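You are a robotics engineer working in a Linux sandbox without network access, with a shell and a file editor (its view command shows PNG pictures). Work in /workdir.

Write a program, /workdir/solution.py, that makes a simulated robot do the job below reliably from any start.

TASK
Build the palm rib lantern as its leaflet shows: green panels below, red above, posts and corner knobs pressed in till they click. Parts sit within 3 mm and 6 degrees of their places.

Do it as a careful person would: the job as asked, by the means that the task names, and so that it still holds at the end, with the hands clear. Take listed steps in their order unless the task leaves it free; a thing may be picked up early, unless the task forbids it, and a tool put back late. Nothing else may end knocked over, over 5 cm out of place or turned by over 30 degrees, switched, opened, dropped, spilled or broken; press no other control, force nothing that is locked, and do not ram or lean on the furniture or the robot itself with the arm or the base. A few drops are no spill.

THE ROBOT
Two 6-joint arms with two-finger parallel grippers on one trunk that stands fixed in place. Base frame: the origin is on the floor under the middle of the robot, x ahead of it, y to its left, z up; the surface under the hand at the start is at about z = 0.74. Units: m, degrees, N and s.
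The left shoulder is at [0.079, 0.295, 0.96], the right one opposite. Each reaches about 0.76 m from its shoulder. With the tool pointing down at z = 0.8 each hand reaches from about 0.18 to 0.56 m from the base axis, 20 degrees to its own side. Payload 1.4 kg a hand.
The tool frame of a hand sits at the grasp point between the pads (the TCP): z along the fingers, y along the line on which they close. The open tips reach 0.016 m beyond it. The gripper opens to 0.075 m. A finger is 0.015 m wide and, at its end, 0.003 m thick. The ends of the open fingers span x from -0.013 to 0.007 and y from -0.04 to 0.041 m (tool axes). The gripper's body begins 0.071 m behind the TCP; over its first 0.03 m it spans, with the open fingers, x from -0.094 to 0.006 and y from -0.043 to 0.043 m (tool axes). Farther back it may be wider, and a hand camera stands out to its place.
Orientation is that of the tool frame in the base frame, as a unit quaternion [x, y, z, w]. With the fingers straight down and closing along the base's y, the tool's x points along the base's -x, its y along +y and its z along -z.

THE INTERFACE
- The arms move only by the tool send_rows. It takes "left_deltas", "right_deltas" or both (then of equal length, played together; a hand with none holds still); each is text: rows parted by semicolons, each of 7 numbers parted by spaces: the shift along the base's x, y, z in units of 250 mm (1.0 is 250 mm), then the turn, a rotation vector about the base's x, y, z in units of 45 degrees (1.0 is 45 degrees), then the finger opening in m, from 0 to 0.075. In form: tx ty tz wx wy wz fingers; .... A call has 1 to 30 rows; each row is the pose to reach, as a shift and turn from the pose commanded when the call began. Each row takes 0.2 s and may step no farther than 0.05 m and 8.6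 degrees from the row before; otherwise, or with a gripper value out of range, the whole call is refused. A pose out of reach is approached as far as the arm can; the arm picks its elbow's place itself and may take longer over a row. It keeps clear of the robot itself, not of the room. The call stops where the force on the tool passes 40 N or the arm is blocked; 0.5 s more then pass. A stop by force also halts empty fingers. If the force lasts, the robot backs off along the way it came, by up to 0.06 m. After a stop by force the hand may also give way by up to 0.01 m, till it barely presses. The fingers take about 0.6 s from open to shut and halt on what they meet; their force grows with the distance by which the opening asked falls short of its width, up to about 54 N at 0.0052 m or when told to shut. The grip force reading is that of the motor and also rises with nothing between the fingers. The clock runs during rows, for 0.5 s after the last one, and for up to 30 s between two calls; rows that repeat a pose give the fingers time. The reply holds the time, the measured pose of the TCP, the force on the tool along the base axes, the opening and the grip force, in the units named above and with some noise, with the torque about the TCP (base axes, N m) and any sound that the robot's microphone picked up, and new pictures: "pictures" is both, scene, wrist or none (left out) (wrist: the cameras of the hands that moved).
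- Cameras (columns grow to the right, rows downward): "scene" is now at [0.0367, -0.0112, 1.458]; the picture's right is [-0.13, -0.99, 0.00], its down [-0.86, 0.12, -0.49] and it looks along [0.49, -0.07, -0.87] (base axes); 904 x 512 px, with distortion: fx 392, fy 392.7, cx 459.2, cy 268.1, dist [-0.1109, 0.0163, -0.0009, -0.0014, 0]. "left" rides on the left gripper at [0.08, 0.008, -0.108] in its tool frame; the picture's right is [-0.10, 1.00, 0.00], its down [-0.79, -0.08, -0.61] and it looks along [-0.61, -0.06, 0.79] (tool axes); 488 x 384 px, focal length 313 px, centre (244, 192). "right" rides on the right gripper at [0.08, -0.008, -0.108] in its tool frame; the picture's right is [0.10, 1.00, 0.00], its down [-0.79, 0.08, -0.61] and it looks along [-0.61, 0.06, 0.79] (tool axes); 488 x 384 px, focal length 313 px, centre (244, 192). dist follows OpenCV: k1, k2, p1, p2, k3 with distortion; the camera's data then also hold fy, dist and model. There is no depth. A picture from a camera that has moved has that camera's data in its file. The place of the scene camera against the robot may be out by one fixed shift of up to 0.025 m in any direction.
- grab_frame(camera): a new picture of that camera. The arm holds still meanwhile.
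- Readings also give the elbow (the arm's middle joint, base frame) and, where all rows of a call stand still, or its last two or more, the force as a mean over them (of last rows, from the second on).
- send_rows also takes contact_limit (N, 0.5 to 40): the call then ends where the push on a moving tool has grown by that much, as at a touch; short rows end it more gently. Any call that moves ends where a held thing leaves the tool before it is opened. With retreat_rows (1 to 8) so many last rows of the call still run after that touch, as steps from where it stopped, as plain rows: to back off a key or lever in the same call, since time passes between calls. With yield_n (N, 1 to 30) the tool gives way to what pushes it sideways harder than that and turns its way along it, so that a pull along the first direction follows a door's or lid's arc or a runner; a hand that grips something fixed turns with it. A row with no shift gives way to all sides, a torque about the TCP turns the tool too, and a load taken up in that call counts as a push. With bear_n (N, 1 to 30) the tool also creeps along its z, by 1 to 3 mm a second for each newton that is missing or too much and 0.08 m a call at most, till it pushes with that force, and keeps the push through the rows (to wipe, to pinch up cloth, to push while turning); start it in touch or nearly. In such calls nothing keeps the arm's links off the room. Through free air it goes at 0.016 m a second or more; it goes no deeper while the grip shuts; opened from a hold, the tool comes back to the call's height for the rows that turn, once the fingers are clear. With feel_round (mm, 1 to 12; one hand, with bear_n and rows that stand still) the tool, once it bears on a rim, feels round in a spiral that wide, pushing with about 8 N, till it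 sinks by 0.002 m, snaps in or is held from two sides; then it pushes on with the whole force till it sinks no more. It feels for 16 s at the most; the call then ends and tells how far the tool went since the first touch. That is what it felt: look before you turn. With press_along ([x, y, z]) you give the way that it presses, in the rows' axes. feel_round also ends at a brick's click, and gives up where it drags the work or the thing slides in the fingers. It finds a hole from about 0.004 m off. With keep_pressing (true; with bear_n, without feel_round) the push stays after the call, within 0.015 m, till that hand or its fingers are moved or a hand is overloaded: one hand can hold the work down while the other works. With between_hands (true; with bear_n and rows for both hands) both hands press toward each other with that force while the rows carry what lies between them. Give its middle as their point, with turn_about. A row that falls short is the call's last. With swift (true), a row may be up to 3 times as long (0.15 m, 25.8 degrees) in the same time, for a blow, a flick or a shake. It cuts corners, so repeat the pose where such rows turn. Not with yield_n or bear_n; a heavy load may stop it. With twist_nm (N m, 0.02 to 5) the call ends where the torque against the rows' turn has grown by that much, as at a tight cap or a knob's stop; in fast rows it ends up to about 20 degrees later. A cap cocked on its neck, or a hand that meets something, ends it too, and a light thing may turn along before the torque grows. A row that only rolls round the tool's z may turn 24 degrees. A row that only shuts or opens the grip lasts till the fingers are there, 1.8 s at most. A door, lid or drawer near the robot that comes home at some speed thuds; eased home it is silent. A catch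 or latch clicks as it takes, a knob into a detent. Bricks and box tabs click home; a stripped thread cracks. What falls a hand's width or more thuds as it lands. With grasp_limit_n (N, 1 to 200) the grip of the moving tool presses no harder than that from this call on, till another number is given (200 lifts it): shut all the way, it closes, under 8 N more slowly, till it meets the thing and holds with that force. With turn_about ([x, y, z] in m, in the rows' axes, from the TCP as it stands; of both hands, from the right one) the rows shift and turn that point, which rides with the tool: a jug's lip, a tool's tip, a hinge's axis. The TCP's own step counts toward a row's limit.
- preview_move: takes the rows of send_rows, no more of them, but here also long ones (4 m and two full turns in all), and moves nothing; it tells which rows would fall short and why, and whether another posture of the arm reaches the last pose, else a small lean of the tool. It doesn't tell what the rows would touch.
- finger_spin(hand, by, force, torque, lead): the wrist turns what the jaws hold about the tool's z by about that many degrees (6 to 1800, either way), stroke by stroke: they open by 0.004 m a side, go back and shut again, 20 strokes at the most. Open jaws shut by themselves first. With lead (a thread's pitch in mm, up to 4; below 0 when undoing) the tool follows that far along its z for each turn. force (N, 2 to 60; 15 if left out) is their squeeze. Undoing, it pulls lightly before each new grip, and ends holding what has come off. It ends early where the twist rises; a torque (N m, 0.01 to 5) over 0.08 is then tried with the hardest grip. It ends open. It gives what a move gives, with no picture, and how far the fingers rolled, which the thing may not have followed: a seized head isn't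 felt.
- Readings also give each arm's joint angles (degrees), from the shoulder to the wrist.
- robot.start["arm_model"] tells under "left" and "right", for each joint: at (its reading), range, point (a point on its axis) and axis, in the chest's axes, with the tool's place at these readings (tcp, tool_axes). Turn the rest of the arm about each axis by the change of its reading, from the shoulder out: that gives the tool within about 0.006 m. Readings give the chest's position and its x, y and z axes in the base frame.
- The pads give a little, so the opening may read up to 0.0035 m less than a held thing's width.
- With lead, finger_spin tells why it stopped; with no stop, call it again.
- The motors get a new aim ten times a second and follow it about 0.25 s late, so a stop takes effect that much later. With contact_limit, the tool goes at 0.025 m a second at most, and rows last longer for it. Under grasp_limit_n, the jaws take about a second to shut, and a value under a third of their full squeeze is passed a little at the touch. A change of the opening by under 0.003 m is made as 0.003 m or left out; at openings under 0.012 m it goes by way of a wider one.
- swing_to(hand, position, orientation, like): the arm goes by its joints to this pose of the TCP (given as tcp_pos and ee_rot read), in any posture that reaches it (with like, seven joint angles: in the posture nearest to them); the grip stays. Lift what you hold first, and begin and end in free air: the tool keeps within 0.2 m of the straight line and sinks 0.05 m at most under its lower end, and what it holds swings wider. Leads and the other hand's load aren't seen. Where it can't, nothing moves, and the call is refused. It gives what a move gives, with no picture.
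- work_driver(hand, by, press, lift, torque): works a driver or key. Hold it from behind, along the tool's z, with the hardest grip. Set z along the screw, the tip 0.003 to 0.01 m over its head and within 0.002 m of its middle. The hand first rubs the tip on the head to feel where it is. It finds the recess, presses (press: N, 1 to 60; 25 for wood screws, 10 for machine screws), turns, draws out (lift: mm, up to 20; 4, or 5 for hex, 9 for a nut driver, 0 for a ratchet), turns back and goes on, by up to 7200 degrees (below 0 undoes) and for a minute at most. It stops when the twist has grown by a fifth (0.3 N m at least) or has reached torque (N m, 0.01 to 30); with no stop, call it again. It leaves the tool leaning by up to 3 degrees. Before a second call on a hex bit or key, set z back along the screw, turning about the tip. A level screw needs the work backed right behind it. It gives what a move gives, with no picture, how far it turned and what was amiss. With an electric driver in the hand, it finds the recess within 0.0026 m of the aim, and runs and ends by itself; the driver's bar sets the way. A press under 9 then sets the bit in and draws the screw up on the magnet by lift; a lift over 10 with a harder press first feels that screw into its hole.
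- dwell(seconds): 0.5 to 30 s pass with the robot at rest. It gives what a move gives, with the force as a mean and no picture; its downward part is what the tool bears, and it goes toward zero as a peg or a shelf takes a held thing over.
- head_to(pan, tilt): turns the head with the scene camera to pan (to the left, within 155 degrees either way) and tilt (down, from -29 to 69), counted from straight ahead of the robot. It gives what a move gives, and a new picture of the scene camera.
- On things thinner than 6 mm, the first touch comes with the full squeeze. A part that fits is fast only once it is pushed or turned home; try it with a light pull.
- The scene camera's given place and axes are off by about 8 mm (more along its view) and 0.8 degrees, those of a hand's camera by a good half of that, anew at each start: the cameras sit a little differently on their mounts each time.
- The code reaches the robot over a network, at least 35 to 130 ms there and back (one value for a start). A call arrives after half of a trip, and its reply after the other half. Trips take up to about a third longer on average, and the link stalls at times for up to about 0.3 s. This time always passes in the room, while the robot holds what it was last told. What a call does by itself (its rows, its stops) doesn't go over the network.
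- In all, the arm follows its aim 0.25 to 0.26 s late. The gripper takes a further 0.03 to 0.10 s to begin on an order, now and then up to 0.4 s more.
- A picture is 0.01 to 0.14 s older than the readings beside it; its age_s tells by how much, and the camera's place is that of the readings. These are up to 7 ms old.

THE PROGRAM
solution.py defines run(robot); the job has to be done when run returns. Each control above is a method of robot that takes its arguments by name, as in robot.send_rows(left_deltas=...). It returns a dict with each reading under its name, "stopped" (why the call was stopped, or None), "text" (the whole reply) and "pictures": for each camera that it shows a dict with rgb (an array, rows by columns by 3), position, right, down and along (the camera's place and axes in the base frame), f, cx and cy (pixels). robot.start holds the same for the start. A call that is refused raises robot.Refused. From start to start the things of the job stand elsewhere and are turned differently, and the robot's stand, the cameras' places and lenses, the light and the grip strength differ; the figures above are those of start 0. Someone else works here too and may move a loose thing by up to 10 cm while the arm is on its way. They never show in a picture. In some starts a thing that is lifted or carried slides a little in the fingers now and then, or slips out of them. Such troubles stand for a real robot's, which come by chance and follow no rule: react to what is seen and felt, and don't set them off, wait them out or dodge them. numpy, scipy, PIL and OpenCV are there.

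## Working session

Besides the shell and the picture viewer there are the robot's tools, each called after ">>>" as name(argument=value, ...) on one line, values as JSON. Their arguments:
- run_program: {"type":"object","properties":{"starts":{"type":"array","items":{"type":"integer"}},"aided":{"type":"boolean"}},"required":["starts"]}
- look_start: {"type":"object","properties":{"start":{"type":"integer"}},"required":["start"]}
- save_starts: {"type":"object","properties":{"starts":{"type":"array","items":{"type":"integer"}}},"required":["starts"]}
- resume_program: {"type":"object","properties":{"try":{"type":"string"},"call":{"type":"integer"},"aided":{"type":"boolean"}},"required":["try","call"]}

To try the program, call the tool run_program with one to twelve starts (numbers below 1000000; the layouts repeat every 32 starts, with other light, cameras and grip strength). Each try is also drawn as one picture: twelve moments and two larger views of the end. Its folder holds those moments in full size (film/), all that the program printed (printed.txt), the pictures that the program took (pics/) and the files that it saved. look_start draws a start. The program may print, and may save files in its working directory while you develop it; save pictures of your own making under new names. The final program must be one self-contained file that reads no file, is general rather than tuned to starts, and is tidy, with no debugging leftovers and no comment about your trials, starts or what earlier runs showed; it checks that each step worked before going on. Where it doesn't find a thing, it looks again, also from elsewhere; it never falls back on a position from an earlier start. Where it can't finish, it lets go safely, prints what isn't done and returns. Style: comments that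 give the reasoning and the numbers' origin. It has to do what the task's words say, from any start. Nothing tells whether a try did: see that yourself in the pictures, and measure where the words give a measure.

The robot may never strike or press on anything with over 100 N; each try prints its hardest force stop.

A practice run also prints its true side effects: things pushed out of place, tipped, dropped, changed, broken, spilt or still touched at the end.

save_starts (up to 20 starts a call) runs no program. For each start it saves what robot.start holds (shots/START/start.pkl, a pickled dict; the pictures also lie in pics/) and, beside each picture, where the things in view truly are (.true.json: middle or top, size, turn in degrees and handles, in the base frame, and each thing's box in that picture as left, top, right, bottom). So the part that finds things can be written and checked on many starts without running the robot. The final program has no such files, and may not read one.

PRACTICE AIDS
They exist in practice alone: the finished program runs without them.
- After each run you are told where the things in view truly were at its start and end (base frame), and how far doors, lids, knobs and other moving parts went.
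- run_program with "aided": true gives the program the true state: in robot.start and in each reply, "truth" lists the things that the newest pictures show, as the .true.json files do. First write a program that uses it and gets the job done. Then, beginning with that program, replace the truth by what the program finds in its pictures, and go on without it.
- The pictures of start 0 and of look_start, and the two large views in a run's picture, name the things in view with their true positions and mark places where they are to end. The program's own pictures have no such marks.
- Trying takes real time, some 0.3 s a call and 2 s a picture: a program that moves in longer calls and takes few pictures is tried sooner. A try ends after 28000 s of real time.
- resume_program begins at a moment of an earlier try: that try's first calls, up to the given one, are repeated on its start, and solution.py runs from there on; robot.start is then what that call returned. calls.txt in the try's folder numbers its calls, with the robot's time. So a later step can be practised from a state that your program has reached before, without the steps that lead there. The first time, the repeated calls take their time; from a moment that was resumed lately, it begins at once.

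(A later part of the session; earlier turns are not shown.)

```bash
cd /workdir; wc src/p*.py; cat src/p1*.py src/p2*.py
```

```text
   182    969   7129 src/p1_geometry.py
   270   1978  14788 src/p2_parts.py
   276   2034  15787 src/p3_vision.py
   293   1605  14144 src/p4_world.py
   275   1702  14587 src/p5_motion.py
   320   2195  17975 src/p6_bench.py
   209   1559  11442 src/p7_plans.py
   300   1761  14966 src/p8_skills.py
   311   1765  15580 src/p9_job.py
  2436  15568 126398 total
"""Builds the palm rib lantern with two arms.

The arms' readings are off by degrees, while the parts fit to about a millimetre.  So the program
keeps a model of the kit and of the robot's own errors in one Kalman filter, and corrects both by
fitting the model's edges to every picture.  Grips and paths are searched against that model.
Each part is looked at before it is taken, in the hand, over its seat and after it is let go.

Poses are 4x4 matrices in the base frame; lengths are in metres and angles in degrees.
"""
import functools
import itertools
import re
from types import SimpleNamespace

import cv2
import numpy as np
from scipy.spatial import ConvexHull
from scipy.spatial.transform import Rotation

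MM = 0.001
X, Y, Z = np.eye(3)
TABLE = 0.74


class Trouble(Exception):
    """A step did not work; the message says what was seen or felt."""


# ------------------------------------------------------------------------------------ geometry

def shift(x=0.0, y=0.0, z=0.0):
    x, y, z = np.broadcast_arrays(x, y, z)
    pose = np.tile(np.eye(4), x.shape + (1, 1))
    pose[..., :3, 3] = np.stack([x, y, z], -1)
    return pose


def turn(axis, degrees):
    """Pose(s) turned about the coordinate axis 'x', 'y' or 'z'."""
    k = "xyz".index(axis)
    i, j = (k + 1) % 3, (k + 2) % 3
    angle = np.radians(degrees)
    pose = np.zeros(np.shape(angle) + (4, 4))
    pose[..., k, k] = pose[..., 3, 3] = 1
    pose[..., i, i] = pose[..., j, j] = np.cos(angle)
    pose[..., j, i] = np.sin(angle)
    pose[..., i, j] = -np.sin(angle)
    return pose


def inverse(pose):
    back = np.zeros_like(pose)
    back[..., :3, :3] = np.swapaxes(pose[..., :3, :3], -1, -2)
    back[..., :3, 3:] = -back[..., :3, :3] @ pose[..., :3, 3:]
    back[..., 3, 3] = 1
    return back


def carry(pose, points):
    """Points (n, 3) taken into the frame in which the pose(s) are given."""
    return points @ np.swapaxes(pose[..., :3, :3], -1, -2) + pose[..., None, :3, 3]


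def nudge(twist):
    """Pose(s) from a shift (m) and a rotation vector (rad)."""
    twist = np.asarray(twist, float)
    pose = shift(*np.moveaxis(twist[..., :3], -1, 0))
    pose[..., :3, :3] = Rotation.from_rotvec(twist[..., 3:]).as_matrix()
    return pose


def twist_of(pose):
    return np.concatenate([pose[..., :3, 3], Rotation.from_matrix(pose[..., :3, :3]).as_rotvec()], -1)


def adjoint(pose):
    """Takes a small twist from a pose's own axes into the axes in which the pose is given."""
    out = np.zeros((6, 6))
    out[:3, :3] = out[3:, 3:] = pose[:3, :3]
    out[:3, 3:] = np.cross(pose[:3, 3], pose[:3, :3].T).T
    return out


def spread(metres, degrees):
    """Six standard deviations of a pose; each half is one number or three."""
    return np.r_[np.ones(3) * metres, np.ones(3) * np.radians(degrees)]


def length(vectors):
    return np.sqrt(np.einsum("...i,...i", vectors, vectors))


def unit(vectors):
    return vectors / np.maximum(length(vectors), 1e-12)[..., None]


def yaw_of(pose):
    return np.degrees(np.arctan2(pose[..., 1, 0], pose[..., 0, 0]))


def tilt_of(pose):
    return np.degrees(np.arccos(np.clip(pose[..., 2, 2], -1, 1)))


def pointing(yaw, pitch):
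    """The tool's axes with the fingers down, then swung forward by pitch towards the heading yaw.

    The camera trails behind the fingers, and a larger pitch both lowers it and adds reach.
    """
    return turn("z", yaw) @ turn("y", 180 - np.asarray(pitch, float))


# ---------------------------------------------------------------------------------- kinematics
# Link lengths and joint ranges are those of robot.start["arm_model"]; the arms mirror each other.

SIDES = {"left": 1, "right": -1}
SHOULDER = np.array([0.06, 0.3, 0.96])
SHOULDER_OFFSET, UPPER_ARM, FOREARM, WRIST_LINK = 0.02, 0.264, np.array([-0.06, 0, 0.245]), 0.074
WRIST_TO_TCP = np.array([0.044, 0, 0.1662])
STRAIGHT_ELBOW = np.degrees(np.arctan2(-FOREARM[0], FOREARM[2]))
# The elbow's range is cut 10 degrees short of straight, where the arm loses control of its reach.
JOINT_RANGE = np.array([[-148, 173], [-88, 118], [STRAIGHT_ELBOW + 10, 175], [-88, 88], [2, 178], [-118, 118]])


def link_poses(sign, joints):
    """Poses of the six links, each at its joint, and of the tool; joints may be (..., 6)."""
    q = np.moveaxis(np.asarray(joints, float), -1, 0)
    steps = [shift(*SHOULDER * [1, sign, 1]) @ turn("z", -sign * q[0]),
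             shift(x=SHOULDER_OFFSET) @ turn("y", q[1]),
             shift(z=UPPER_ARM) @ turn("y", q[2]),
             shift(*FOREARM) @ turn("y", q[3]),
             shift(z=WRIST_LINK) @ turn("x", -sign * (q[4] - 90)),
             turn("z", -sign * q[5]),
             shift(*WRIST_TO_TCP)]
    return list(itertools.accumulate(steps, np.matmul))


def tool_pose(sign, joints):
    return link_poses(sign, joints)[-1]


def joint_twists(sign, joints):
    """(6, 6): column i is the tool's twist about the base origin for one radian of joint i."""
    links = link_poses(sign, joints)[:6]
    own_axes = [-sign * Z, Y, Y, Y, -sign * X, -sign * Z]
    axes = np.array([link[:3, :3] @ axis for link, axis in zip(links, own_axes)])
    return np.c_[np.cross([link[:3, 3] for link in links], axes), axes].T


def joints_for(sign, pose):
    """Elbow-up joint angles for the tool pose(s); NaN where the arm is too short."""
    wrist = pose[..., :3, 3] - pose[..., :3, :3] @ WRIST_TO_TCP - SHOULDER * [1, sign, 1]
    heading = np.degrees(np.arctan2(wrist[..., 1], wrist[..., 0]))
    in_plane = turn("z", -heading) @ pose
    pitch = np.degrees(np.arctan2(in_plane[..., 0, 2], in_plane[..., 2, 2])) % 360
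    lean = np.degrees(np.arcsin(np.clip(in_plane[..., 1, 2], -1, 1)))
    roll = yaw_of(turn("x", lean) @ turn("y", -pitch) @ in_plane)
    out = length(wrist[..., :2]) - SHOULDER_OFFSET - WRIST_LINK * np.sin(np.radians(pitch))
    up = wrist[..., 2] - WRIST_LINK * np.cos(np.radians(pitch))
    fore = length(FOREARM)
    cosine = (out ** 2 + up ** 2 - UPPER_ARM ** 2 - fore ** 2) / (2 * UPPER_ARM * fore)
    bend = np.arccos(np.where(np.abs(cosine) <= 1, cosine, np.nan))
    shoulder = np.degrees(np.arctan2(out, up) - np.arctan2(fore * np.sin(bend), UPPER_ARM + fore * np.cos(bend)))
    elbow = np.degrees(bend) + STRAIGHT_ELBOW
    return np.stack([-sign * heading, shoulder, elbow, pitch - shoulder - elbow, 90 + sign * lean, -sign * roll], -1)


def joint_room(joints):
    """Degrees left to the nearest end of a joint's range."""
    room = np.minimum(joints - JOINT_RANGE[:, 0], JOINT_RANGE[:, 1] - joints).min(-1)
    return np.nan_to_num(room, nan=-90.0)


def gravity_torques(sign, joints):
    """Rough load on each joint (N m).  Only its trend matters: the filter learns the sag per N m."""
    links = link_poses(sign, joints)
    at = [link[:3, 3] for link in links]
    centres = [at[0], (at[1] + at[2]) / 2, (at[2] + at[3]) / 2, (at[3] + at[4]) / 2, at[4],
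               carry(links[6], np.array([[-0.04, 0, -0.09]]))[0]]
    weights = np.outer([0, 12, 10, 4.5, 4, 7], -Z)
    carried = np.cumsum(np.c_[weights, np.cross(centres, weights)][::-1], 0)[::-1]
    return (carried * joint_twists(sign, joints).T).sum(1)


# -------------------------------------------------------------------------------------- shapes
# Sizes in this section are in millimetres, measured in close pictures of the kit and the hands.
# A part's origin is the middle of its underside, with z up.

BLUE, BROWN, PALE, GREEN, RED, LIGHT, DARK = range(7)
FAR = 0.06  # gaps wider than this are not measured
CORNERS = np.array([[1, 1], [-1, 1], [-1, -1], [1, -1]])


class Solid:
    """A convex piece of a thing.  Untraced pieces hide others but give no edges to fit."""

    def __init__(self, corners, colour, traced=True):
        corners = np.asarray(corners, float) * MM
        hull = ConvexHull(corners)
        self.planes, face = np.unique(hull.equations.round(7) + 0.0, axis=0, return_inverse=True)
        self.corners, self.colour, self.traced = corners, colour, traced
        self.centre = (corners.min(0) + corners.max(0)) / 2
        self.radius = length(corners - self.centre).max()
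        normals = self.planes[face.ravel(), :3]
        self.edges = [(*corners[np.delete(hull.simplices[i], k)], normals[i], normals[j])
                      for i, around in enumerate(hull.neighbors) for k, j in enumerate(around)
                      if traced and i < j and normals[i] @ normals[j] < 0.9999]

    def contains(self, points):
        return (points @ self.planes[:, :3].T + self.planes[:, 3]).max(1) < 0


def box(*ranges):
    return list(itertools.product(*ranges))


def ring(radius, z, x=0.0, y=0.0, sides=24):
    """A polygon with the area of the circle."""
    angle = (np.arange(sides) + 0.5) * 2 * np.pi / sides
    radius = radius * np.sqrt(2 * np.pi / sides / np.sin(2 * np.pi / sides))
    return np.c_[x + radius * np.cos(angle), y + radius * np.sin(angle), np.full(sides, z)]


def lathe(*profile, sides=24):
    return np.vstack([ring(radius, z, sides=sides) for radius, z in profile])


def squares(*profile):
    return np.vstack([ring(1, z, sides=4) * [0, 0, 1] + np.c_[CORNERS * half, np.zeros(4)] for half, z in profile])


def block(xs, ys, zs, rounding=0.0):
    """A box to keep clear of, with its upright edges rounded: centre, half sizes and radius."""
    ends = np.array([xs, ys, zs], float)
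    return np.r_[ends.mean(1), np.ptp(ends, axis=1) / 2, rounding] * MM


def pillar(radius, zs):
    return block((-radius, radius), (-radius, radius), zs, radius)


def beyond(a, b):
    """The signed distance to a corner, from the signed distances to its two sides."""
    return np.where(np.minimum(a, b) > 0, np.sqrt(a * a + b * b), np.maximum(a, b))


def skin(blocks, spacing):
    """Points spread over the surfaces of the blocks."""
    points = []
    for row in blocks:
        centre, half, rounding = row[:3], row[3:6], row[6]
        grid = np.array(box(*[np.linspace(-h, h, 2 + int(2 * h / spacing)) for h in half]))
        grid = grid[np.isclose(np.abs(grid), half).any(1)]
        core = np.clip(grid[:, :2], rounding - half[:2], half[:2] - rounding)
        rim = grid[:, :2] - core
        grid[:, :2] = core + unit(rim) * np.minimum(length(rim), rounding)[:, None]
        points.append(grid + centre)
    return np.vstack(points)


class Kind:
    """What a sort of thing looks like (solids, and rims of holes) and what room it takes (blocks).

    turns is the number of turns about z that leave it looking the same; 0 for a round thing.
    """

    def __init__(self, name, solids, blocks=(), rims=(), turns=1, spacing=4.0):
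        self.name, self.solids, self.turns, self.colour = name, solids, turns, solids[0].colour
        self.blocks = np.array(blocks).reshape(-1, 7)
        self.radius = max(length(solid.centre) + solid.radius for solid in solids)
        edges = [(*edge, solid) for solid in solids for edge in solid.edges]
        edges += [(a * MM, b * MM, Z, Z, None) for rim in rims for a, b in zip(rim, np.roll(rim, 1, 0))]
        rows = [np.zeros((0, 14))]
        for a, b, one, other, solid in edges:
            count = int(np.ceil(length(b - a) / (spacing * MM)))
            points = a + np.outer((np.arange(count) + 0.5) / count, b - a)
            # Where another piece carries one of the two faces on, the edge is only a seam.
            for piece in solids:
                for beside in (one - 0.2 * other, other - 0.2 * one):
                    if solid and piece is not solid:
                        points = points[~piece.contains(points + 0.3 * MM * (beside - 0.8 * (one + other) * (one @ other)))]
            crease = solid is None or one @ other < 0.6
            fields = np.r_[(b - a) / count, one, other, (solid or self).colour, crease]
            rows.append(np.c_[points, np.tile(fields, (len(points), 1))])
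        rows = np.vstack(rows)
        self.points, self.steps, self.one_face, self.other_face = np.split(rows[:, :12], 4, 1)
        self.colours, self.creases = rows[:, 12].astype(int), rows[:, 13] > 0

    def cloud(self):
        return skin(self.blocks, 9 * MM)

    def bounds(self):
        """The corners of a box round all the blocks."""
        centres, halves = self.blocks[:, :3], self.blocks[:, 3:6]
        return np.array(box(*zip((centres - halves).min(0), (centres + halves).max(0))))

    def gaps(self, pose, points):
        """Distance from each point to the blocks at this pose; negative inside, infinite far away."""
        gaps, near = np.full(len(points), np.inf), np.arange(len(points))
        for column, corners in zip(points.T, carry(pose, self.bounds).T):
            near = near[np.abs(column[near] - corners.mean()) < np.ptp(corners) / 2 + FAR]
            if not len(near):
                return gaps
        local = carry(inverse(pose), points[near]).T
        least = gaps[near]
        for row in self.blocks:
            x, y, z = np.abs(local - row[:3, None]) - (row[3:6] - [row[6], row[6], 0])[:, None]
            least = np.minimum(least, beyond(beyond(x, y) - row[6], z))
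        gaps[near] = least
        return gaps


CLOTH = 0.7  # what stands on the table is seen from this height on
POST_AT, BASE_TOP, RECESS_FLOOR, RECESS_RADIUS = 58, 24, 16, 23.4
TENON, POST_SHOULDER, POST_LENGTH = 15, 137, 160
PANEL_HALF, PANEL_HEIGHT = 53, 60
FRAME_TOP, FRAME_OPENING = 10, 39.7

BASE = Kind("base", [Solid(squares((75, CLOTH), (75, BASE_TOP)), BROWN)], [block((-75, 75), (-75, 75), (0, BASE_TOP))],
            [ring(RECESS_RADIUS, BASE_TOP)] + [squares((6.05, BASE_TOP)) + [*at, 0] for at in CORNERS * POST_AT],
            turns=4, spacing=5)

FRAME_BARS = [((-75, 75), (FRAME_OPENING, 75)), ((-75, 75), (-75, -FRAME_OPENING)),
              ((FRAME_OPENING, 75), (-FRAME_OPENING, FRAME_OPENING)),
              ((-75, -FRAME_OPENING), (-FRAME_OPENING, FRAME_OPENING))]
FRAME = Kind("top frame", [Solid(box(*bar, (0, FRAME_TOP)), BROWN) for bar in FRAME_BARS],
             [block(*bar, (0, FRAME_TOP)) for bar in FRAME_BARS],
             [ring(4.15, FRAME_TOP, *at, sides=12) for at in CORNERS * POST_AT], turns=4, spacing=5)

# A post is a core with a rib on each corner.  The grooves between the ribs flare at the top.
RIB = np.array(box((3.5, 9), (3.5, 9), (TENON, POST_SHOULDER - 5)) + box((5.7, 9), (5.7, 9), (POST_SHOULDER,)))
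POST = Kind("post", [Solid(RIB * [*signs, 1], PALE) for signs in CORNERS]
            + [Solid(squares((4, TENON), (4, POST_SHOULDER)), PALE, traced=False),
               Solid(squares((4.5, 0), (5.8, 2), (5.8, TENON)), PALE),
               Solid(lathe((3.8, POST_SHOULDER), (3.8, POST_LENGTH - 2.5), (1.8, POST_LENGTH), sides=12), PALE)],
            [block((-9, 9), (-9, 9), (TENON, POST_SHOULDER)), block((-6, 6), (-6, 6), (0, TENON)),
             pillar(3.8, (POST_SHOULDER, POST_LENGTH))], turns=4)


def panel_kind(name, colour):
    """Two stiles and two rails round a band of coloured weave; the length is along x."""
    bars = [((45, PANEL_HALF), (0, PANEL_HEIGHT)), ((-PANEL_HALF, -45), (0, PANEL_HEIGHT)),
            ((-45, 45), (0, 7)), ((-45, 45), (PANEL_HEIGHT - 7, PANEL_HEIGHT))]
    solids = [Solid(box(xs, (-3, 3), zs), PALE) for xs, zs in bars]
    solids.append(Solid(box((-45, 45), (-1.5, 1.5), (17, 43)), colour, traced=False))
    return Kind(name, solids, [block((-PANEL_HALF, PANEL_HALF), (-3, 3), (0, PANEL_HEIGHT))], turns=2)


PANELS = {GREEN: panel_kind("green panel", GREEN), RED: panel_kind("red panel", RED)}

CUP_FLOOR = 4
CUP = Kind("cup", [Solid(lathe((22.3, 20.6), (22.3, 21.6)), LIGHT), Solid(lathe((22, 0), (22, 20.6)), BLUE, traced=False)],
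           [pillar(22.5, (0, 22))], [ring(19.3, 21.6)], turns=0)
CANDLE = Kind("candle", [Solid(lathe((18, 0), (18, 42.2)), LIGHT),
                         Solid(lathe((2, 42.2), (3.5, 52), (0.5, 62), sides=6), PALE, traced=False)],
              [pillar(18, (0, 43)), pillar(4, (43, 62))], turns=0)
KNOB = Kind("knob", [Solid(lathe((10, 0), (10.3, 16.8), (8.4, 21), (4.4, 24), (1, 25), sides=20), BROWN)],
            [pillar(10.5, (0, 25))], turns=0)
ROOF_PLUG = 8
ROOF = Kind("roof", [Solid(squares((45, ROOF_PLUG), (45, 11.6), (6, 32.6)), PALE),
                     Solid(lathe((10.5, 31), (10.5, 48), (8.5, 50), sides=20), BROWN),
                     Solid(squares((38, 0), (38, ROOF_PLUG)), PALE, traced=False)],
            [block((-45, 45), (-45, 45), (0, 14)), block((-32, 32), (-32, 32), (14, 22)),
             block((-18, 18), (-18, 18), (22, 30)), pillar(10.5, (30, 50))], turns=4)

# How the parts that can fall over lie at the origin.
LYING = {kind: shift(z=radius * MM) @ turn(axis, 90) @ shift(z=-middle * MM) for kind, radius, axis, middle in
         [(POST, 9, "y", 80), (KNOB, 10.3, "y", 12), (CANDLE, 18, "y", 21), (PANELS[GREEN], 3, "x", 30),
          (PANELS[RED], 3, "x", 30)]}

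# The racks, and where the posts and the panels stand in them.
POST_RACK = Kind("post rack", [Solid(box((-30, 30), (-100, 100), (CLOTH, 24)), PALE)],
                 [block((-30, 30), (-100, 100), (0, 24))], turns=2, spacing=5)
POST_SLOTS = [shift(0, y * MM, 9 * MM) for y in (75, 25, -25, -75)]
PANEL_ROWS = (-75, -25, 25, 75)
RACK_PIECES = [((-100, 100), (-125, 125), (CLOTH, 6))] + [((x + a, x + b), (-125, 125), (6, 21))
                                                      for x in PANEL_ROWS for a, b in ((-12.2, -4.2), (4.2, 12.2))]
PANEL_RACK = Kind("panel rack", [Solid(box(*piece), PALE) for piece in RACK_PIECES],
                  [block((-100, 100), (-125, 125), (0, 22))], turns=2, spacing=8)
SLOT_DEPTH = 15 * MM  # in both racks
PANEL_SLOTS = [shift(x * MM, y * MM, 6 * MM) @ turn("z", 90) for x in PANEL_ROWS for y in (-64, 64)]


def obstacle(name, blocks):
    """Something that is only to be kept clear of."""
    return Kind(name, [Solid(box((0, 1), (0, 1), (-9, -8)), LIGHT, traced=False)], blocks)


# The robot's own deck with the head's mast and the arms' feet.  The deck also hides things near it.
TRUNK = [block((-150, 90), (-90, 90), (850, 1600))] + [block((5, 115), (y - 55, y + 55), (850, 1020), 55) for y in (-300, 300)]
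DECK = obstacle("deck", [block((-300, 169), (-450, 450), (790, 856))] + TRUNK)
DECK_FRONT = Kind("deck", [Solid(box((60, 173), (y, y + 130), (785, 858)), DARK, traced=False)
                           for y in range(-455, 455, 130)])  # in pieces, as the lens bends its long edge
# By preview_move, the robot stops a hand that it reads as 16 mm from these blocks.
KEEP_OUT, KEEP_OUT_GAP = obstacle("deck", [block((-300, 155), (-450, 450), (790, 850))] + TRUNK), 16 * MM
LANTERN = obstacle("lantern", [block((-75, 75), (-75, 75), (0, 181))])  # the room that it will take


def filled(holder, contents):
    """A rack or the base with its contents (kinds and poses) as one thing, to be found by that outline."""
    pieces = [Solid(carry(pose, solid.corners) / MM, solid.colour, solid.traced)
              for kind, pose in contents for solid in kind.solids]
    return Kind(holder.name, holder.solids + pieces, holder.blocks, turns=holder.turns, spacing=8) if pieces else holder


# A finger is a blade, here the one on the +y side with the hand shut.  Each section gives z, the x
# of the far edge, and the y of the inner and the outer face; the edge next to the camera is straight.
FINGER_EDGE = 6.0
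FINGER_SECTIONS = [(13.8, -6.3, 0, 2.8), (-12.8, -29.2, 0.75, 7.5), (-49.4, -62.4, 3.4, 22.8), (-61, -75, 4, 23.5)]
# Only the fingers' last 16 mm close flat on a thing; this is the middle of that patch.
GRIP_POINT = np.array([-1, 0, 8]) * MM


def finger_kind(side):
    cuts = [np.array(box((far, FINGER_EDGE), (inner, outer), (z,))) * [1, side, 1]
            for z, far, inner, outer in FINGER_SECTIONS]
    carriage = np.array(box((-94, 6), (-38, 24), (-70, -60))) * [1, side, 1]
    return Kind("finger", [Solid(np.vstack(cuts[:2]), DARK), Solid(np.vstack(cuts[1:3]), DARK),
                           Solid(np.vstack(cuts[2:]), DARK, traced=False), Solid(carriage, DARK, traced=False)],
                spacing=2)


FINGERS = {side: finger_kind(side) for side in (1, -1)}


@functools.lru_cache(64)
def hand_balls(sign, opening):
    """Balls (x, y, z, radius) in the tool frame that fill out the hand with its camera."""
    depths, far, inner, outer = np.array(FINGER_SECTIONS)[::-1].T
    finger = [(x, np.interp(z, depths, face), z)
              for z in np.r_[16, 12:-61:-6] for face in (inner, outer)  # the tips touch 16 mm out, as is stated
              for x in np.linspace(np.interp(z, depths, far) - 1, 7, 3 + int(-np.interp(z, depths, far) / 9))]
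    finger += box(np.linspace(-94, 6, 11), np.linspace(-38, 24, 7), [-60]) + box([-94, -85, -75], [4, 14, 24], [-52])
    finger = np.array(finger) * MM + Y * opening / 2
    points = np.vstack([finger, finger * [1, -1, 1], skin([block((-94, 6), (-52, 52), (-100, -70))], 0.02)])
    stalk = [(x, 8 * sign * (x + 20) / 100, -125 + 0.17 * (x + 20), 7) for x in range(-20, 70, 10)]
    balls = [(80, 8 * sign, -108, 21), (-44, 0, -115, 33), (-44, 0, -145, 33), (-85, 0, -105, 20)] + stalk
    return np.vstack([np.c_[points, np.zeros(len(points))], np.array(balls) * MM])


def link_balls(sign, joints):
    """Balls (..., n, 4) along the forearm, round the wrist and its motor, and roughly over the hand."""
    links = link_poses(sign, joints)
    local = [(2, np.outer(np.linspace(0, 1, 7), FOREARM), 0.048),
             (3, np.array([[0, 0, 0.04], [0, 0, WRIST_LINK], [-0.055, 0, WRIST_LINK]]), 0.042),
             (6, np.array([[-0.044, 0, -0.13], [-0.044, 0.03, -0.07], [-0.044, -0.03, -0.07], [-0.01, 0, -0.02],
                           [0.06, 0, -0.11]]), 0.05)]
    centres = np.concatenate([carry(links[index], points) for index, points, _ in local], -2)
    radii = np.concatenate([np.full(len(points), radius) for _, points, radius in local])
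    return np.concatenate([centres, np.broadcast_to(radii[:, None], centres.shape[:-1] + (1,))], -1)
```

```bash
cd /workdir; cat src/p3*.py
```

```text
# -------------------------------------------------------------------------------------- vision

def step_up(value, low, high):
    return np.clip((value - low) / (high - low), 0, 1)


def colour_shares(rgb):
    """How well each pixel fits each colour class, from 0 to 1.

    In the plane of log(R/G) and log(G/B) a material keeps its direction from light to shade: red
    weave lies at 15 degrees, brown wood at 40, pale wood at 68, green weave at 112, the table at 220.
    """
    smooth = cv2.GaussianBlur(rgb, (0, 0), 0.6)
    logs = np.log(smooth + 6)
    a, b = logs[..., 0] - logs[..., 1], logs[..., 1] - logs[..., 2]
    hue, strength = np.degrees(np.arctan2(b, a) + np.pi / 3) % 360 - 60, np.hypot(a, b)
    brightness = smooth.mean(2)

    def hues(low, high, least):
        return step_up(hue, low - 4, low + 4) * step_up(hue, high + 4, high - 4) * step_up(strength, least / 2, least * 1.5)

    blue = hues(185, 260, 0.12)
    table = np.median(brightness[blue > 0.9]) if (blue > 0.9).mean() > 0.01 else 130.0
    grey = step_up(strength, 0.3, 0.15)
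    return np.stack([blue, hues(-10, 52, 0.12), hues(52, 90, 0.22), hues(90, 150, 0.25), hues(-10, 28, 0.3),
                     grey * (1 - blue) * step_up(brightness, 0.5 * table, 0.8 * table),
                     step_up(strength, 0.4, 0.25) * step_up(brightness, 0.85 * table, 0.65 * table)]).astype(np.float32)


class Picture:
    def __init__(self, data):
        self.rgb = data["rgb"].astype(np.float32)
        self.shares = colour_shares(self.rgb)
        self.light = np.log(cv2.GaussianBlur(self.rgb.mean(2), (0, 0), 0.6) + 20)[None]
        self.size = np.array(self.rgb.shape[1::-1])
        self.focal = np.array([data["f"], data.get("fy", data["f"])])
        self.centre = np.array([data["cx"], data["cy"]]) - 0.5  # the cameras count from a pixel's corner
        self.distortion = data.get("dist", np.zeros(5))
        self.given = shift(*data["position"])
        self.given[:3, :3] = Rotation.from_matrix(np.c_[data["right"], data["down"], data["along"]]).as_matrix()
        self.blinds = np.zeros((0, 4))  # balls over the arms that stand in the picture

    def project(self, points):
        """Pixels of points in the camera's frame; points behind or far beside it land outside."""
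        depth = np.maximum(points[..., 2], 1e-6)
        x, y = np.clip(points[..., 0] / depth, -1.8, 1.8), np.clip(points[..., 1] / depth, -1.8, 1.8)
        k1, k2, p1, p2, k3 = self.distortion
        if k1:
            r = x * x + y * y
            radial = 1 + r * (k1 + r * (k2 + r * k3))
            x, y = x * radial + 2 * p1 * x * y + p2 * (r + 2 * x * x), y * radial + 2 * p2 * x * y + p1 * (r + 2 * y * y)
        return np.stack([x, y], -1) * self.focal + self.centre

    def shows(self, pixels, border=5):
        return ((pixels > border) & (pixels < self.size - 1 - border)).all(-1)

    def shares_at(self, points, *colours, layers=None):
        """The shares of the given colour classes at the points; 0 outside the picture."""
        pixels = self.project(points)
        u, v = np.moveaxis(np.clip(np.rint(pixels), 0, self.size - 1).astype(int), -1, 0)
        shown = self.shows(pixels, 0)
        return [(self.shares if layers is None else layers)[colour, v, u] * shown for colour in colours]

    def covered(self, things, camera):
        """Mask of the pixels that these things account for, with a rim of one pixel."""
        mask = np.zeros(self.rgb.shape[:2], np.uint8)
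        for thing in things:
            for solid in thing.kind.solids:
                corners = carry(inverse(camera) @ thing.pose, solid.corners)
                if corners[:, 2].min() > 0.01:
                    cv2.fillConvexPoly(mask, cv2.convexHull(np.rint(self.project(corners)).astype(np.int32)), 1)
        return cv2.dilate(mask, np.ones((3, 3), np.uint8))

    def border(self, own, behind, inner, outer):
        """How much the pairs of points look like a thing of one class ending before another.

        Deep shade and a grazing view take the colour out of wood, so the end of the background
        counts as much as the end of the thing's colour; both together count most.
        """
        own_in, behind_in = self.shares_at(inner, own, behind)
        own_out, behind_out = self.shares_at(outer, own, behind)
        ends, begins = own_in * (1 - own_out), behind_out * (1 - behind_in)
        return 0.65 * (ends + begins) - 0.3 * ends * begins

    def contrast(self, inner, outer):
        """How much the pairs of points differ in brightness, from 0 to 1."""
        one, other = (self.shares_at(points, 0, layers=self.light)[0] for points in (inner, outer))
        return step_up(np.abs(one - other), 0.05, 0.5) * (one * other > 0)

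    def colour(self, points):
        """Interpolated RGB at points of shape (rows, columns, 3)."""
        return cv2.remap(self.rgb, self.project(points).astype(np.float32), None, cv2.INTER_LINEAR,
                         borderMode=cv2.BORDER_REPLICATE)


def first_hits(things, eye, targets):
    """Casts rays from the eye through the targets.

    Returns how far each gets, as a share of the way to its target, and the colour and the index
    of the thing that it meets (-1 for none).
    """
    way, colour, met = np.full(len(targets), np.inf), np.full(len(targets), -1), np.full(len(targets), -1)
    for index, thing in enumerate(things):
        to_local = inverse(thing.pose)
        origin = carry(to_local, eye[None])[0]
        rays = carry(to_local, targets) - origin
        heading = unit(rays)
        if not (length(np.cross(heading, origin)) < thing.kind.radius).any():
            continue
        for solid in thing.kind.solids:
            near = np.flatnonzero(length(np.cross(heading, solid.centre - origin)) < solid.radius)
            rate = rays[near] @ solid.planes[:, :3].T + 1e-12
            crossing = -(solid.planes[:, :3] @ origin + solid.planes[:, 3]) / rate
            enters, leaves = np.where(rate < 0, crossing, 0).max(1), np.where(rate > 0, crossing, np.inf).min(1)
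            hit = (enters < leaves) & (enters < way[near])
            way[near[hit]], colour[near[hit]], met[near[hit]] = enters[hit], solid.colour, index
    return way, colour, met


def behind_balls(balls, eye, targets):
    """Whether the way from the eye to each target passes through one of the balls."""
    rays, centres = targets - eye, balls[:, :3] - eye
    nearest = np.clip(rays @ centres.T / (rays ** 2).sum(1)[:, None], 0, 1)
    return (length(nearest[..., None] * rays[:, None] - centres) < balls[:, 3]).any(1)


def edge_frames(kind, eyes, focal):
    """For eye(s) in the kind's frame: which edge samples are outline, which are creases facing the
    eye, and the step in space that moves each of them outward by one pixel."""
    view = kind.points - eyes[..., None, :]
    one, other = (view * kind.one_face).sum(-1) < 0, (view * kind.other_face).sum(-1) < 0
    out = unit(np.cross(kind.steps, view))
    out *= np.where((out * (kind.one_face + kind.other_face)).sum(-1) < 0, -1, 1)[..., None]
    return one != other, one & other & kind.creases, out * length(view)[..., None] / focal


class Outline:
    """The edge samples of a thing that a camera should see, in the thing's own frame.

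    Samples are 'bold' where the colour class changes across the edge: those cannot be taken for a
    shadow's edge, so they alone decide whether the thing is there.
    """

    def __init__(self, thing, others, picture, camera):
        kind, pose = thing.kind, thing.pose
        seen = inverse(camera) @ pose
        eye = inverse(seen)[:3, 3]
        outline, crease, out = edge_frames(kind, eye, picture.focal[0])
        keep = np.flatnonzero((outline | crease) & picture.shows(picture.project(carry(seen, kind.points))))
        points, out = kind.points[keep], out[keep]
        lifted = points + 0.3 * MM * unit(kind.one_face + kind.other_face)[keep]
        probes = carry(pose, np.vstack([lifted, points - 1.5 * out, points + 2.5 * out]))
        things = [thing] + [other for other in others if other is not thing]
        way, colour, met = (a.reshape(3, -1) for a in first_hits(things, camera[:3, 3], probes))
        clear = (way[0] > 0.995) & ((way[1:] > 0.99) | (met[1:] == 0)).all(0)
        clear &= ~behind_balls(picture.blinds, camera[:3, 3], probes[:len(keep)])
        bold = outline[keep] & (colour[1] == kind.colours[keep]) & (colour[2] != colour[1])
        steps = kind.steps[keep]
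        pixels = length(np.cross(steps, unit(points - eye))) / length(out)
        self.points, self.out, self.bold = points[clear], out[clear], bold[clear]
        self.along = unit(steps[clear]) * length(self.out)[:, None]
        self.colours, self.pixels = kind.colours[keep][clear], pixels[clear]
        self.behind = np.where(colour[2] < 0, BLUE, colour[2])[clear]

    def telling(self):
        return self.pixels[self.bold].sum() + 0.2 * self.pixels.sum() > 25

    def search(self, picture, seen, covariance, rng):
        """The twist within the covariance that best lays the edges on changes of colour or brightness.

        Random guesses are drawn ever closer round the best ones, with ever finer probes.
        """
        bold, faint = (rng.permutation(np.flatnonzero(self.bold == flag))[:count] for flag, count in ((True, 100), (False, 50)))
        weight = min(0.6 * self.pixels[~self.bold].sum() / self.pixels[self.bold].sum(), 0.5) / max(len(faint), 1)
        values, vectors = np.linalg.eigh(covariance)
        root = vectors * np.sqrt(np.maximum(values, 0))
        mean, scatter = np.zeros(6), 1.4 * np.eye(6)
        for _ in range(6):
            draws = np.vstack([mean, mean + rng.standard_normal((1200, 6)) @ scatter.T])
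            poses = seen @ nudge(draws @ root.T)
            probe = np.clip(self.doubt(root @ scatter @ scatter.T @ root.T) / 4, 1.8, 8)
            across_bold, across_faint = ([carry(poses, self.points[chosen] + side * probe * self.out[chosen])
                                          for side in (-1, 1)] for chosen in (bold, faint))
            score = picture.border(self.colours[bold], self.behind[bold], *across_bold).mean(1)
            score += weight * picture.contrast(*across_faint).sum(1)
            best = draws[np.argsort((draws ** 2).sum(1) / 2 - 60 * score)[:30]]
            mean = best[0]
            scatter = np.linalg.cholesky(0.8 * np.cov(best.T) + 0.1 * scatter @ scatter.T)
        return root @ mean

    def slopes(self):
        """Pixels by which each sample moves outward, per unit of the thing's twist."""
        gradient = self.out / (self.out ** 2).sum(1)[:, None]
        return np.c_[gradient, np.cross(self.points, gradient)]

    def doubt(self, covariance):
        """How many pixels the less certain edges may be off."""
        slopes = self.slopes()
        return np.sqrt(np.percentile(((slopes @ covariance) * slopes).sum(1), 80))

    def match(self, picture, seen, reach):
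        """Each sample's offset to the likeliest edge within reach (pixels), and whether it has one."""
        steps = np.arange(-reach - 0.5, reach + 0.6, 0.5)
        lines = self.points[:, None] + self.out[:, None] * steps[:, None]

        def moved(by):
            return carry(seen, lines + by[:, None])

        middle = sum(picture.colour(moved(self.along * k + self.out * 0.5))
                     - picture.colour(moved(self.along * k - self.out * 0.5)) for k in (-1.2, 0, 1.2)) / 3
        slope = length(middle)
        contrast = slope / (picture.colour(moved(0 * self.out)).mean(2) + 40)
        border = picture.border(self.colours[:, None], self.behind[:, None], moved(-1.8 * self.out), moved(2.2 * self.out))
        score = np.minimum(contrast, 0.4) * np.where(self.bold[:, None], np.maximum(border, 0.05), 0.3)
        before, peak, after = slope[:, :-2], slope[:, 1:-1], slope[:, 2:]
        score = score[:, 1:-1] * ((peak >= before) & (peak > after))
        rows, best = np.arange(len(lines)), (score * np.exp(-(steps[1:-1] / reach) ** 2)).argmax(1)
        between = 0.25 * (before - after) / np.minimum(before - 2 * peak + after, -1e-6)
        return steps[best + 1] + between[rows, best], score[rows, best] > 0.025

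    def fit(self, picture, seen, covariance, twist):
        """Refines the twist.  Returns it, the normal equations of the edges, and the share that fits."""
        slopes = self.slopes()
        # Neighbouring samples err alike, so every 12 pixels of edge count as one look good to 0.4 pixels.
        worth = np.minimum(self.pixels / 12, 1) / 0.4 ** 2 * np.where(self.bold, 1, 0.5)
        for reach, tolerance in ((4, 2.0), (3, 1.2), (2, 0.8), (2, 0.8)):
            offsets, found = self.match(picture, seen @ nudge(twist), reach)
            wanted = offsets + slopes @ twist
            for _ in range(3):
                weights = found * worth / (1 + ((wanted - slopes @ twist) / tolerance) ** 2) ** 2
                information, pull = slopes.T * weights @ slopes, slopes.T * weights @ wanted
                twist = covariance @ np.linalg.solve(np.eye(6) + information @ covariance, pull)
        fits = found & (np.abs(wanted - slopes @ twist) < 1.2)
        return twist, information, pull, np.average(fits, weights=self.pixels * np.where(self.bold, 1, 0.1))


def propose(kind, rests, picture, camera, known, area):
    """Likely poses of a kind of thing on the table, best first, each with a score from 0 to 1.

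    rests are the ways in which it may lie at the origin, area the ranges of x and y.  A pose scores
    where its outline parts the thing's colour from the table's, or from a thing that is known.
    """
    (_, width, size), to_camera = np.sort(np.ptp(kind.cloud, axis=0)), inverse(camera)
    tile = max(0.048, size / 2)
    covered = picture.covered(known, camera)
    layers = np.stack([picture.shares[kind.colour] * (1 - covered), np.maximum(picture.shares[BLUE], 0.5 * covered), covered])
    within = np.array(box(*[np.arange(-tile / 2, tile / 2, max(0.004, size / 35))] * 2, [0]))
    found = []
    for centre in np.array(box(*[np.arange(low + tile / 2, high + tile / 2, tile) for low, high in area], [TABLE])):
        # Most tiles can be passed over, as they show too little of the colour for the thing's size.
        around = within[:, None] * max(1.5, 1.2 * size / tile) + centre + np.outer([0, 0.5, 1], Z) * min(size, 0.03)
        if picture.shares_at(carry(to_camera, around), 0, layers=layers)[0].mean() < min(0.2, 8 * size * width):
            continue
        for rest in rests:
            pose = shift(*centre) @ rest
            outline = Outline(SimpleNamespace(kind=kind, pose=pose), [], picture, camera)
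            chosen = np.flatnonzero(outline.bold & (outline.colours == kind.colour) & (outline.behind == BLUE))
            chosen = chosen[::1 + len(chosen) // 50]
            if len(chosen) < 6:
                continue
            probe = outline.out[chosen] * (3 if size > 0.07 else 1.5)
            inner, outer = (carry(to_camera, carry(pose, outline.points[chosen] + k * probe) + within[:, None])
                            for k in (-1, 1.3))
            own, hidden = picture.shares_at(inner, 0, 2, layers=layers)
            table, = picture.shares_at(outer, 1, layers=layers)
            weights = outline.pixels[chosen] + 1e-6
            # What known things hide counts neither way, up to a half of the outline.
            scores = (own * table) @ weights / np.maximum((1 - hidden) @ weights, weights.sum() / 2)
            found.append((scores.max(), shift(*within[scores.argmax()]) @ pose))
    best = []
    for score, pose in sorted(found, key=lambda pair: -pair[0]):
        if all(length(pose[:2, 3] - other[:2, 3]) > 0.02 for _, other in best):
            best.append((score, pose))
    return best
```

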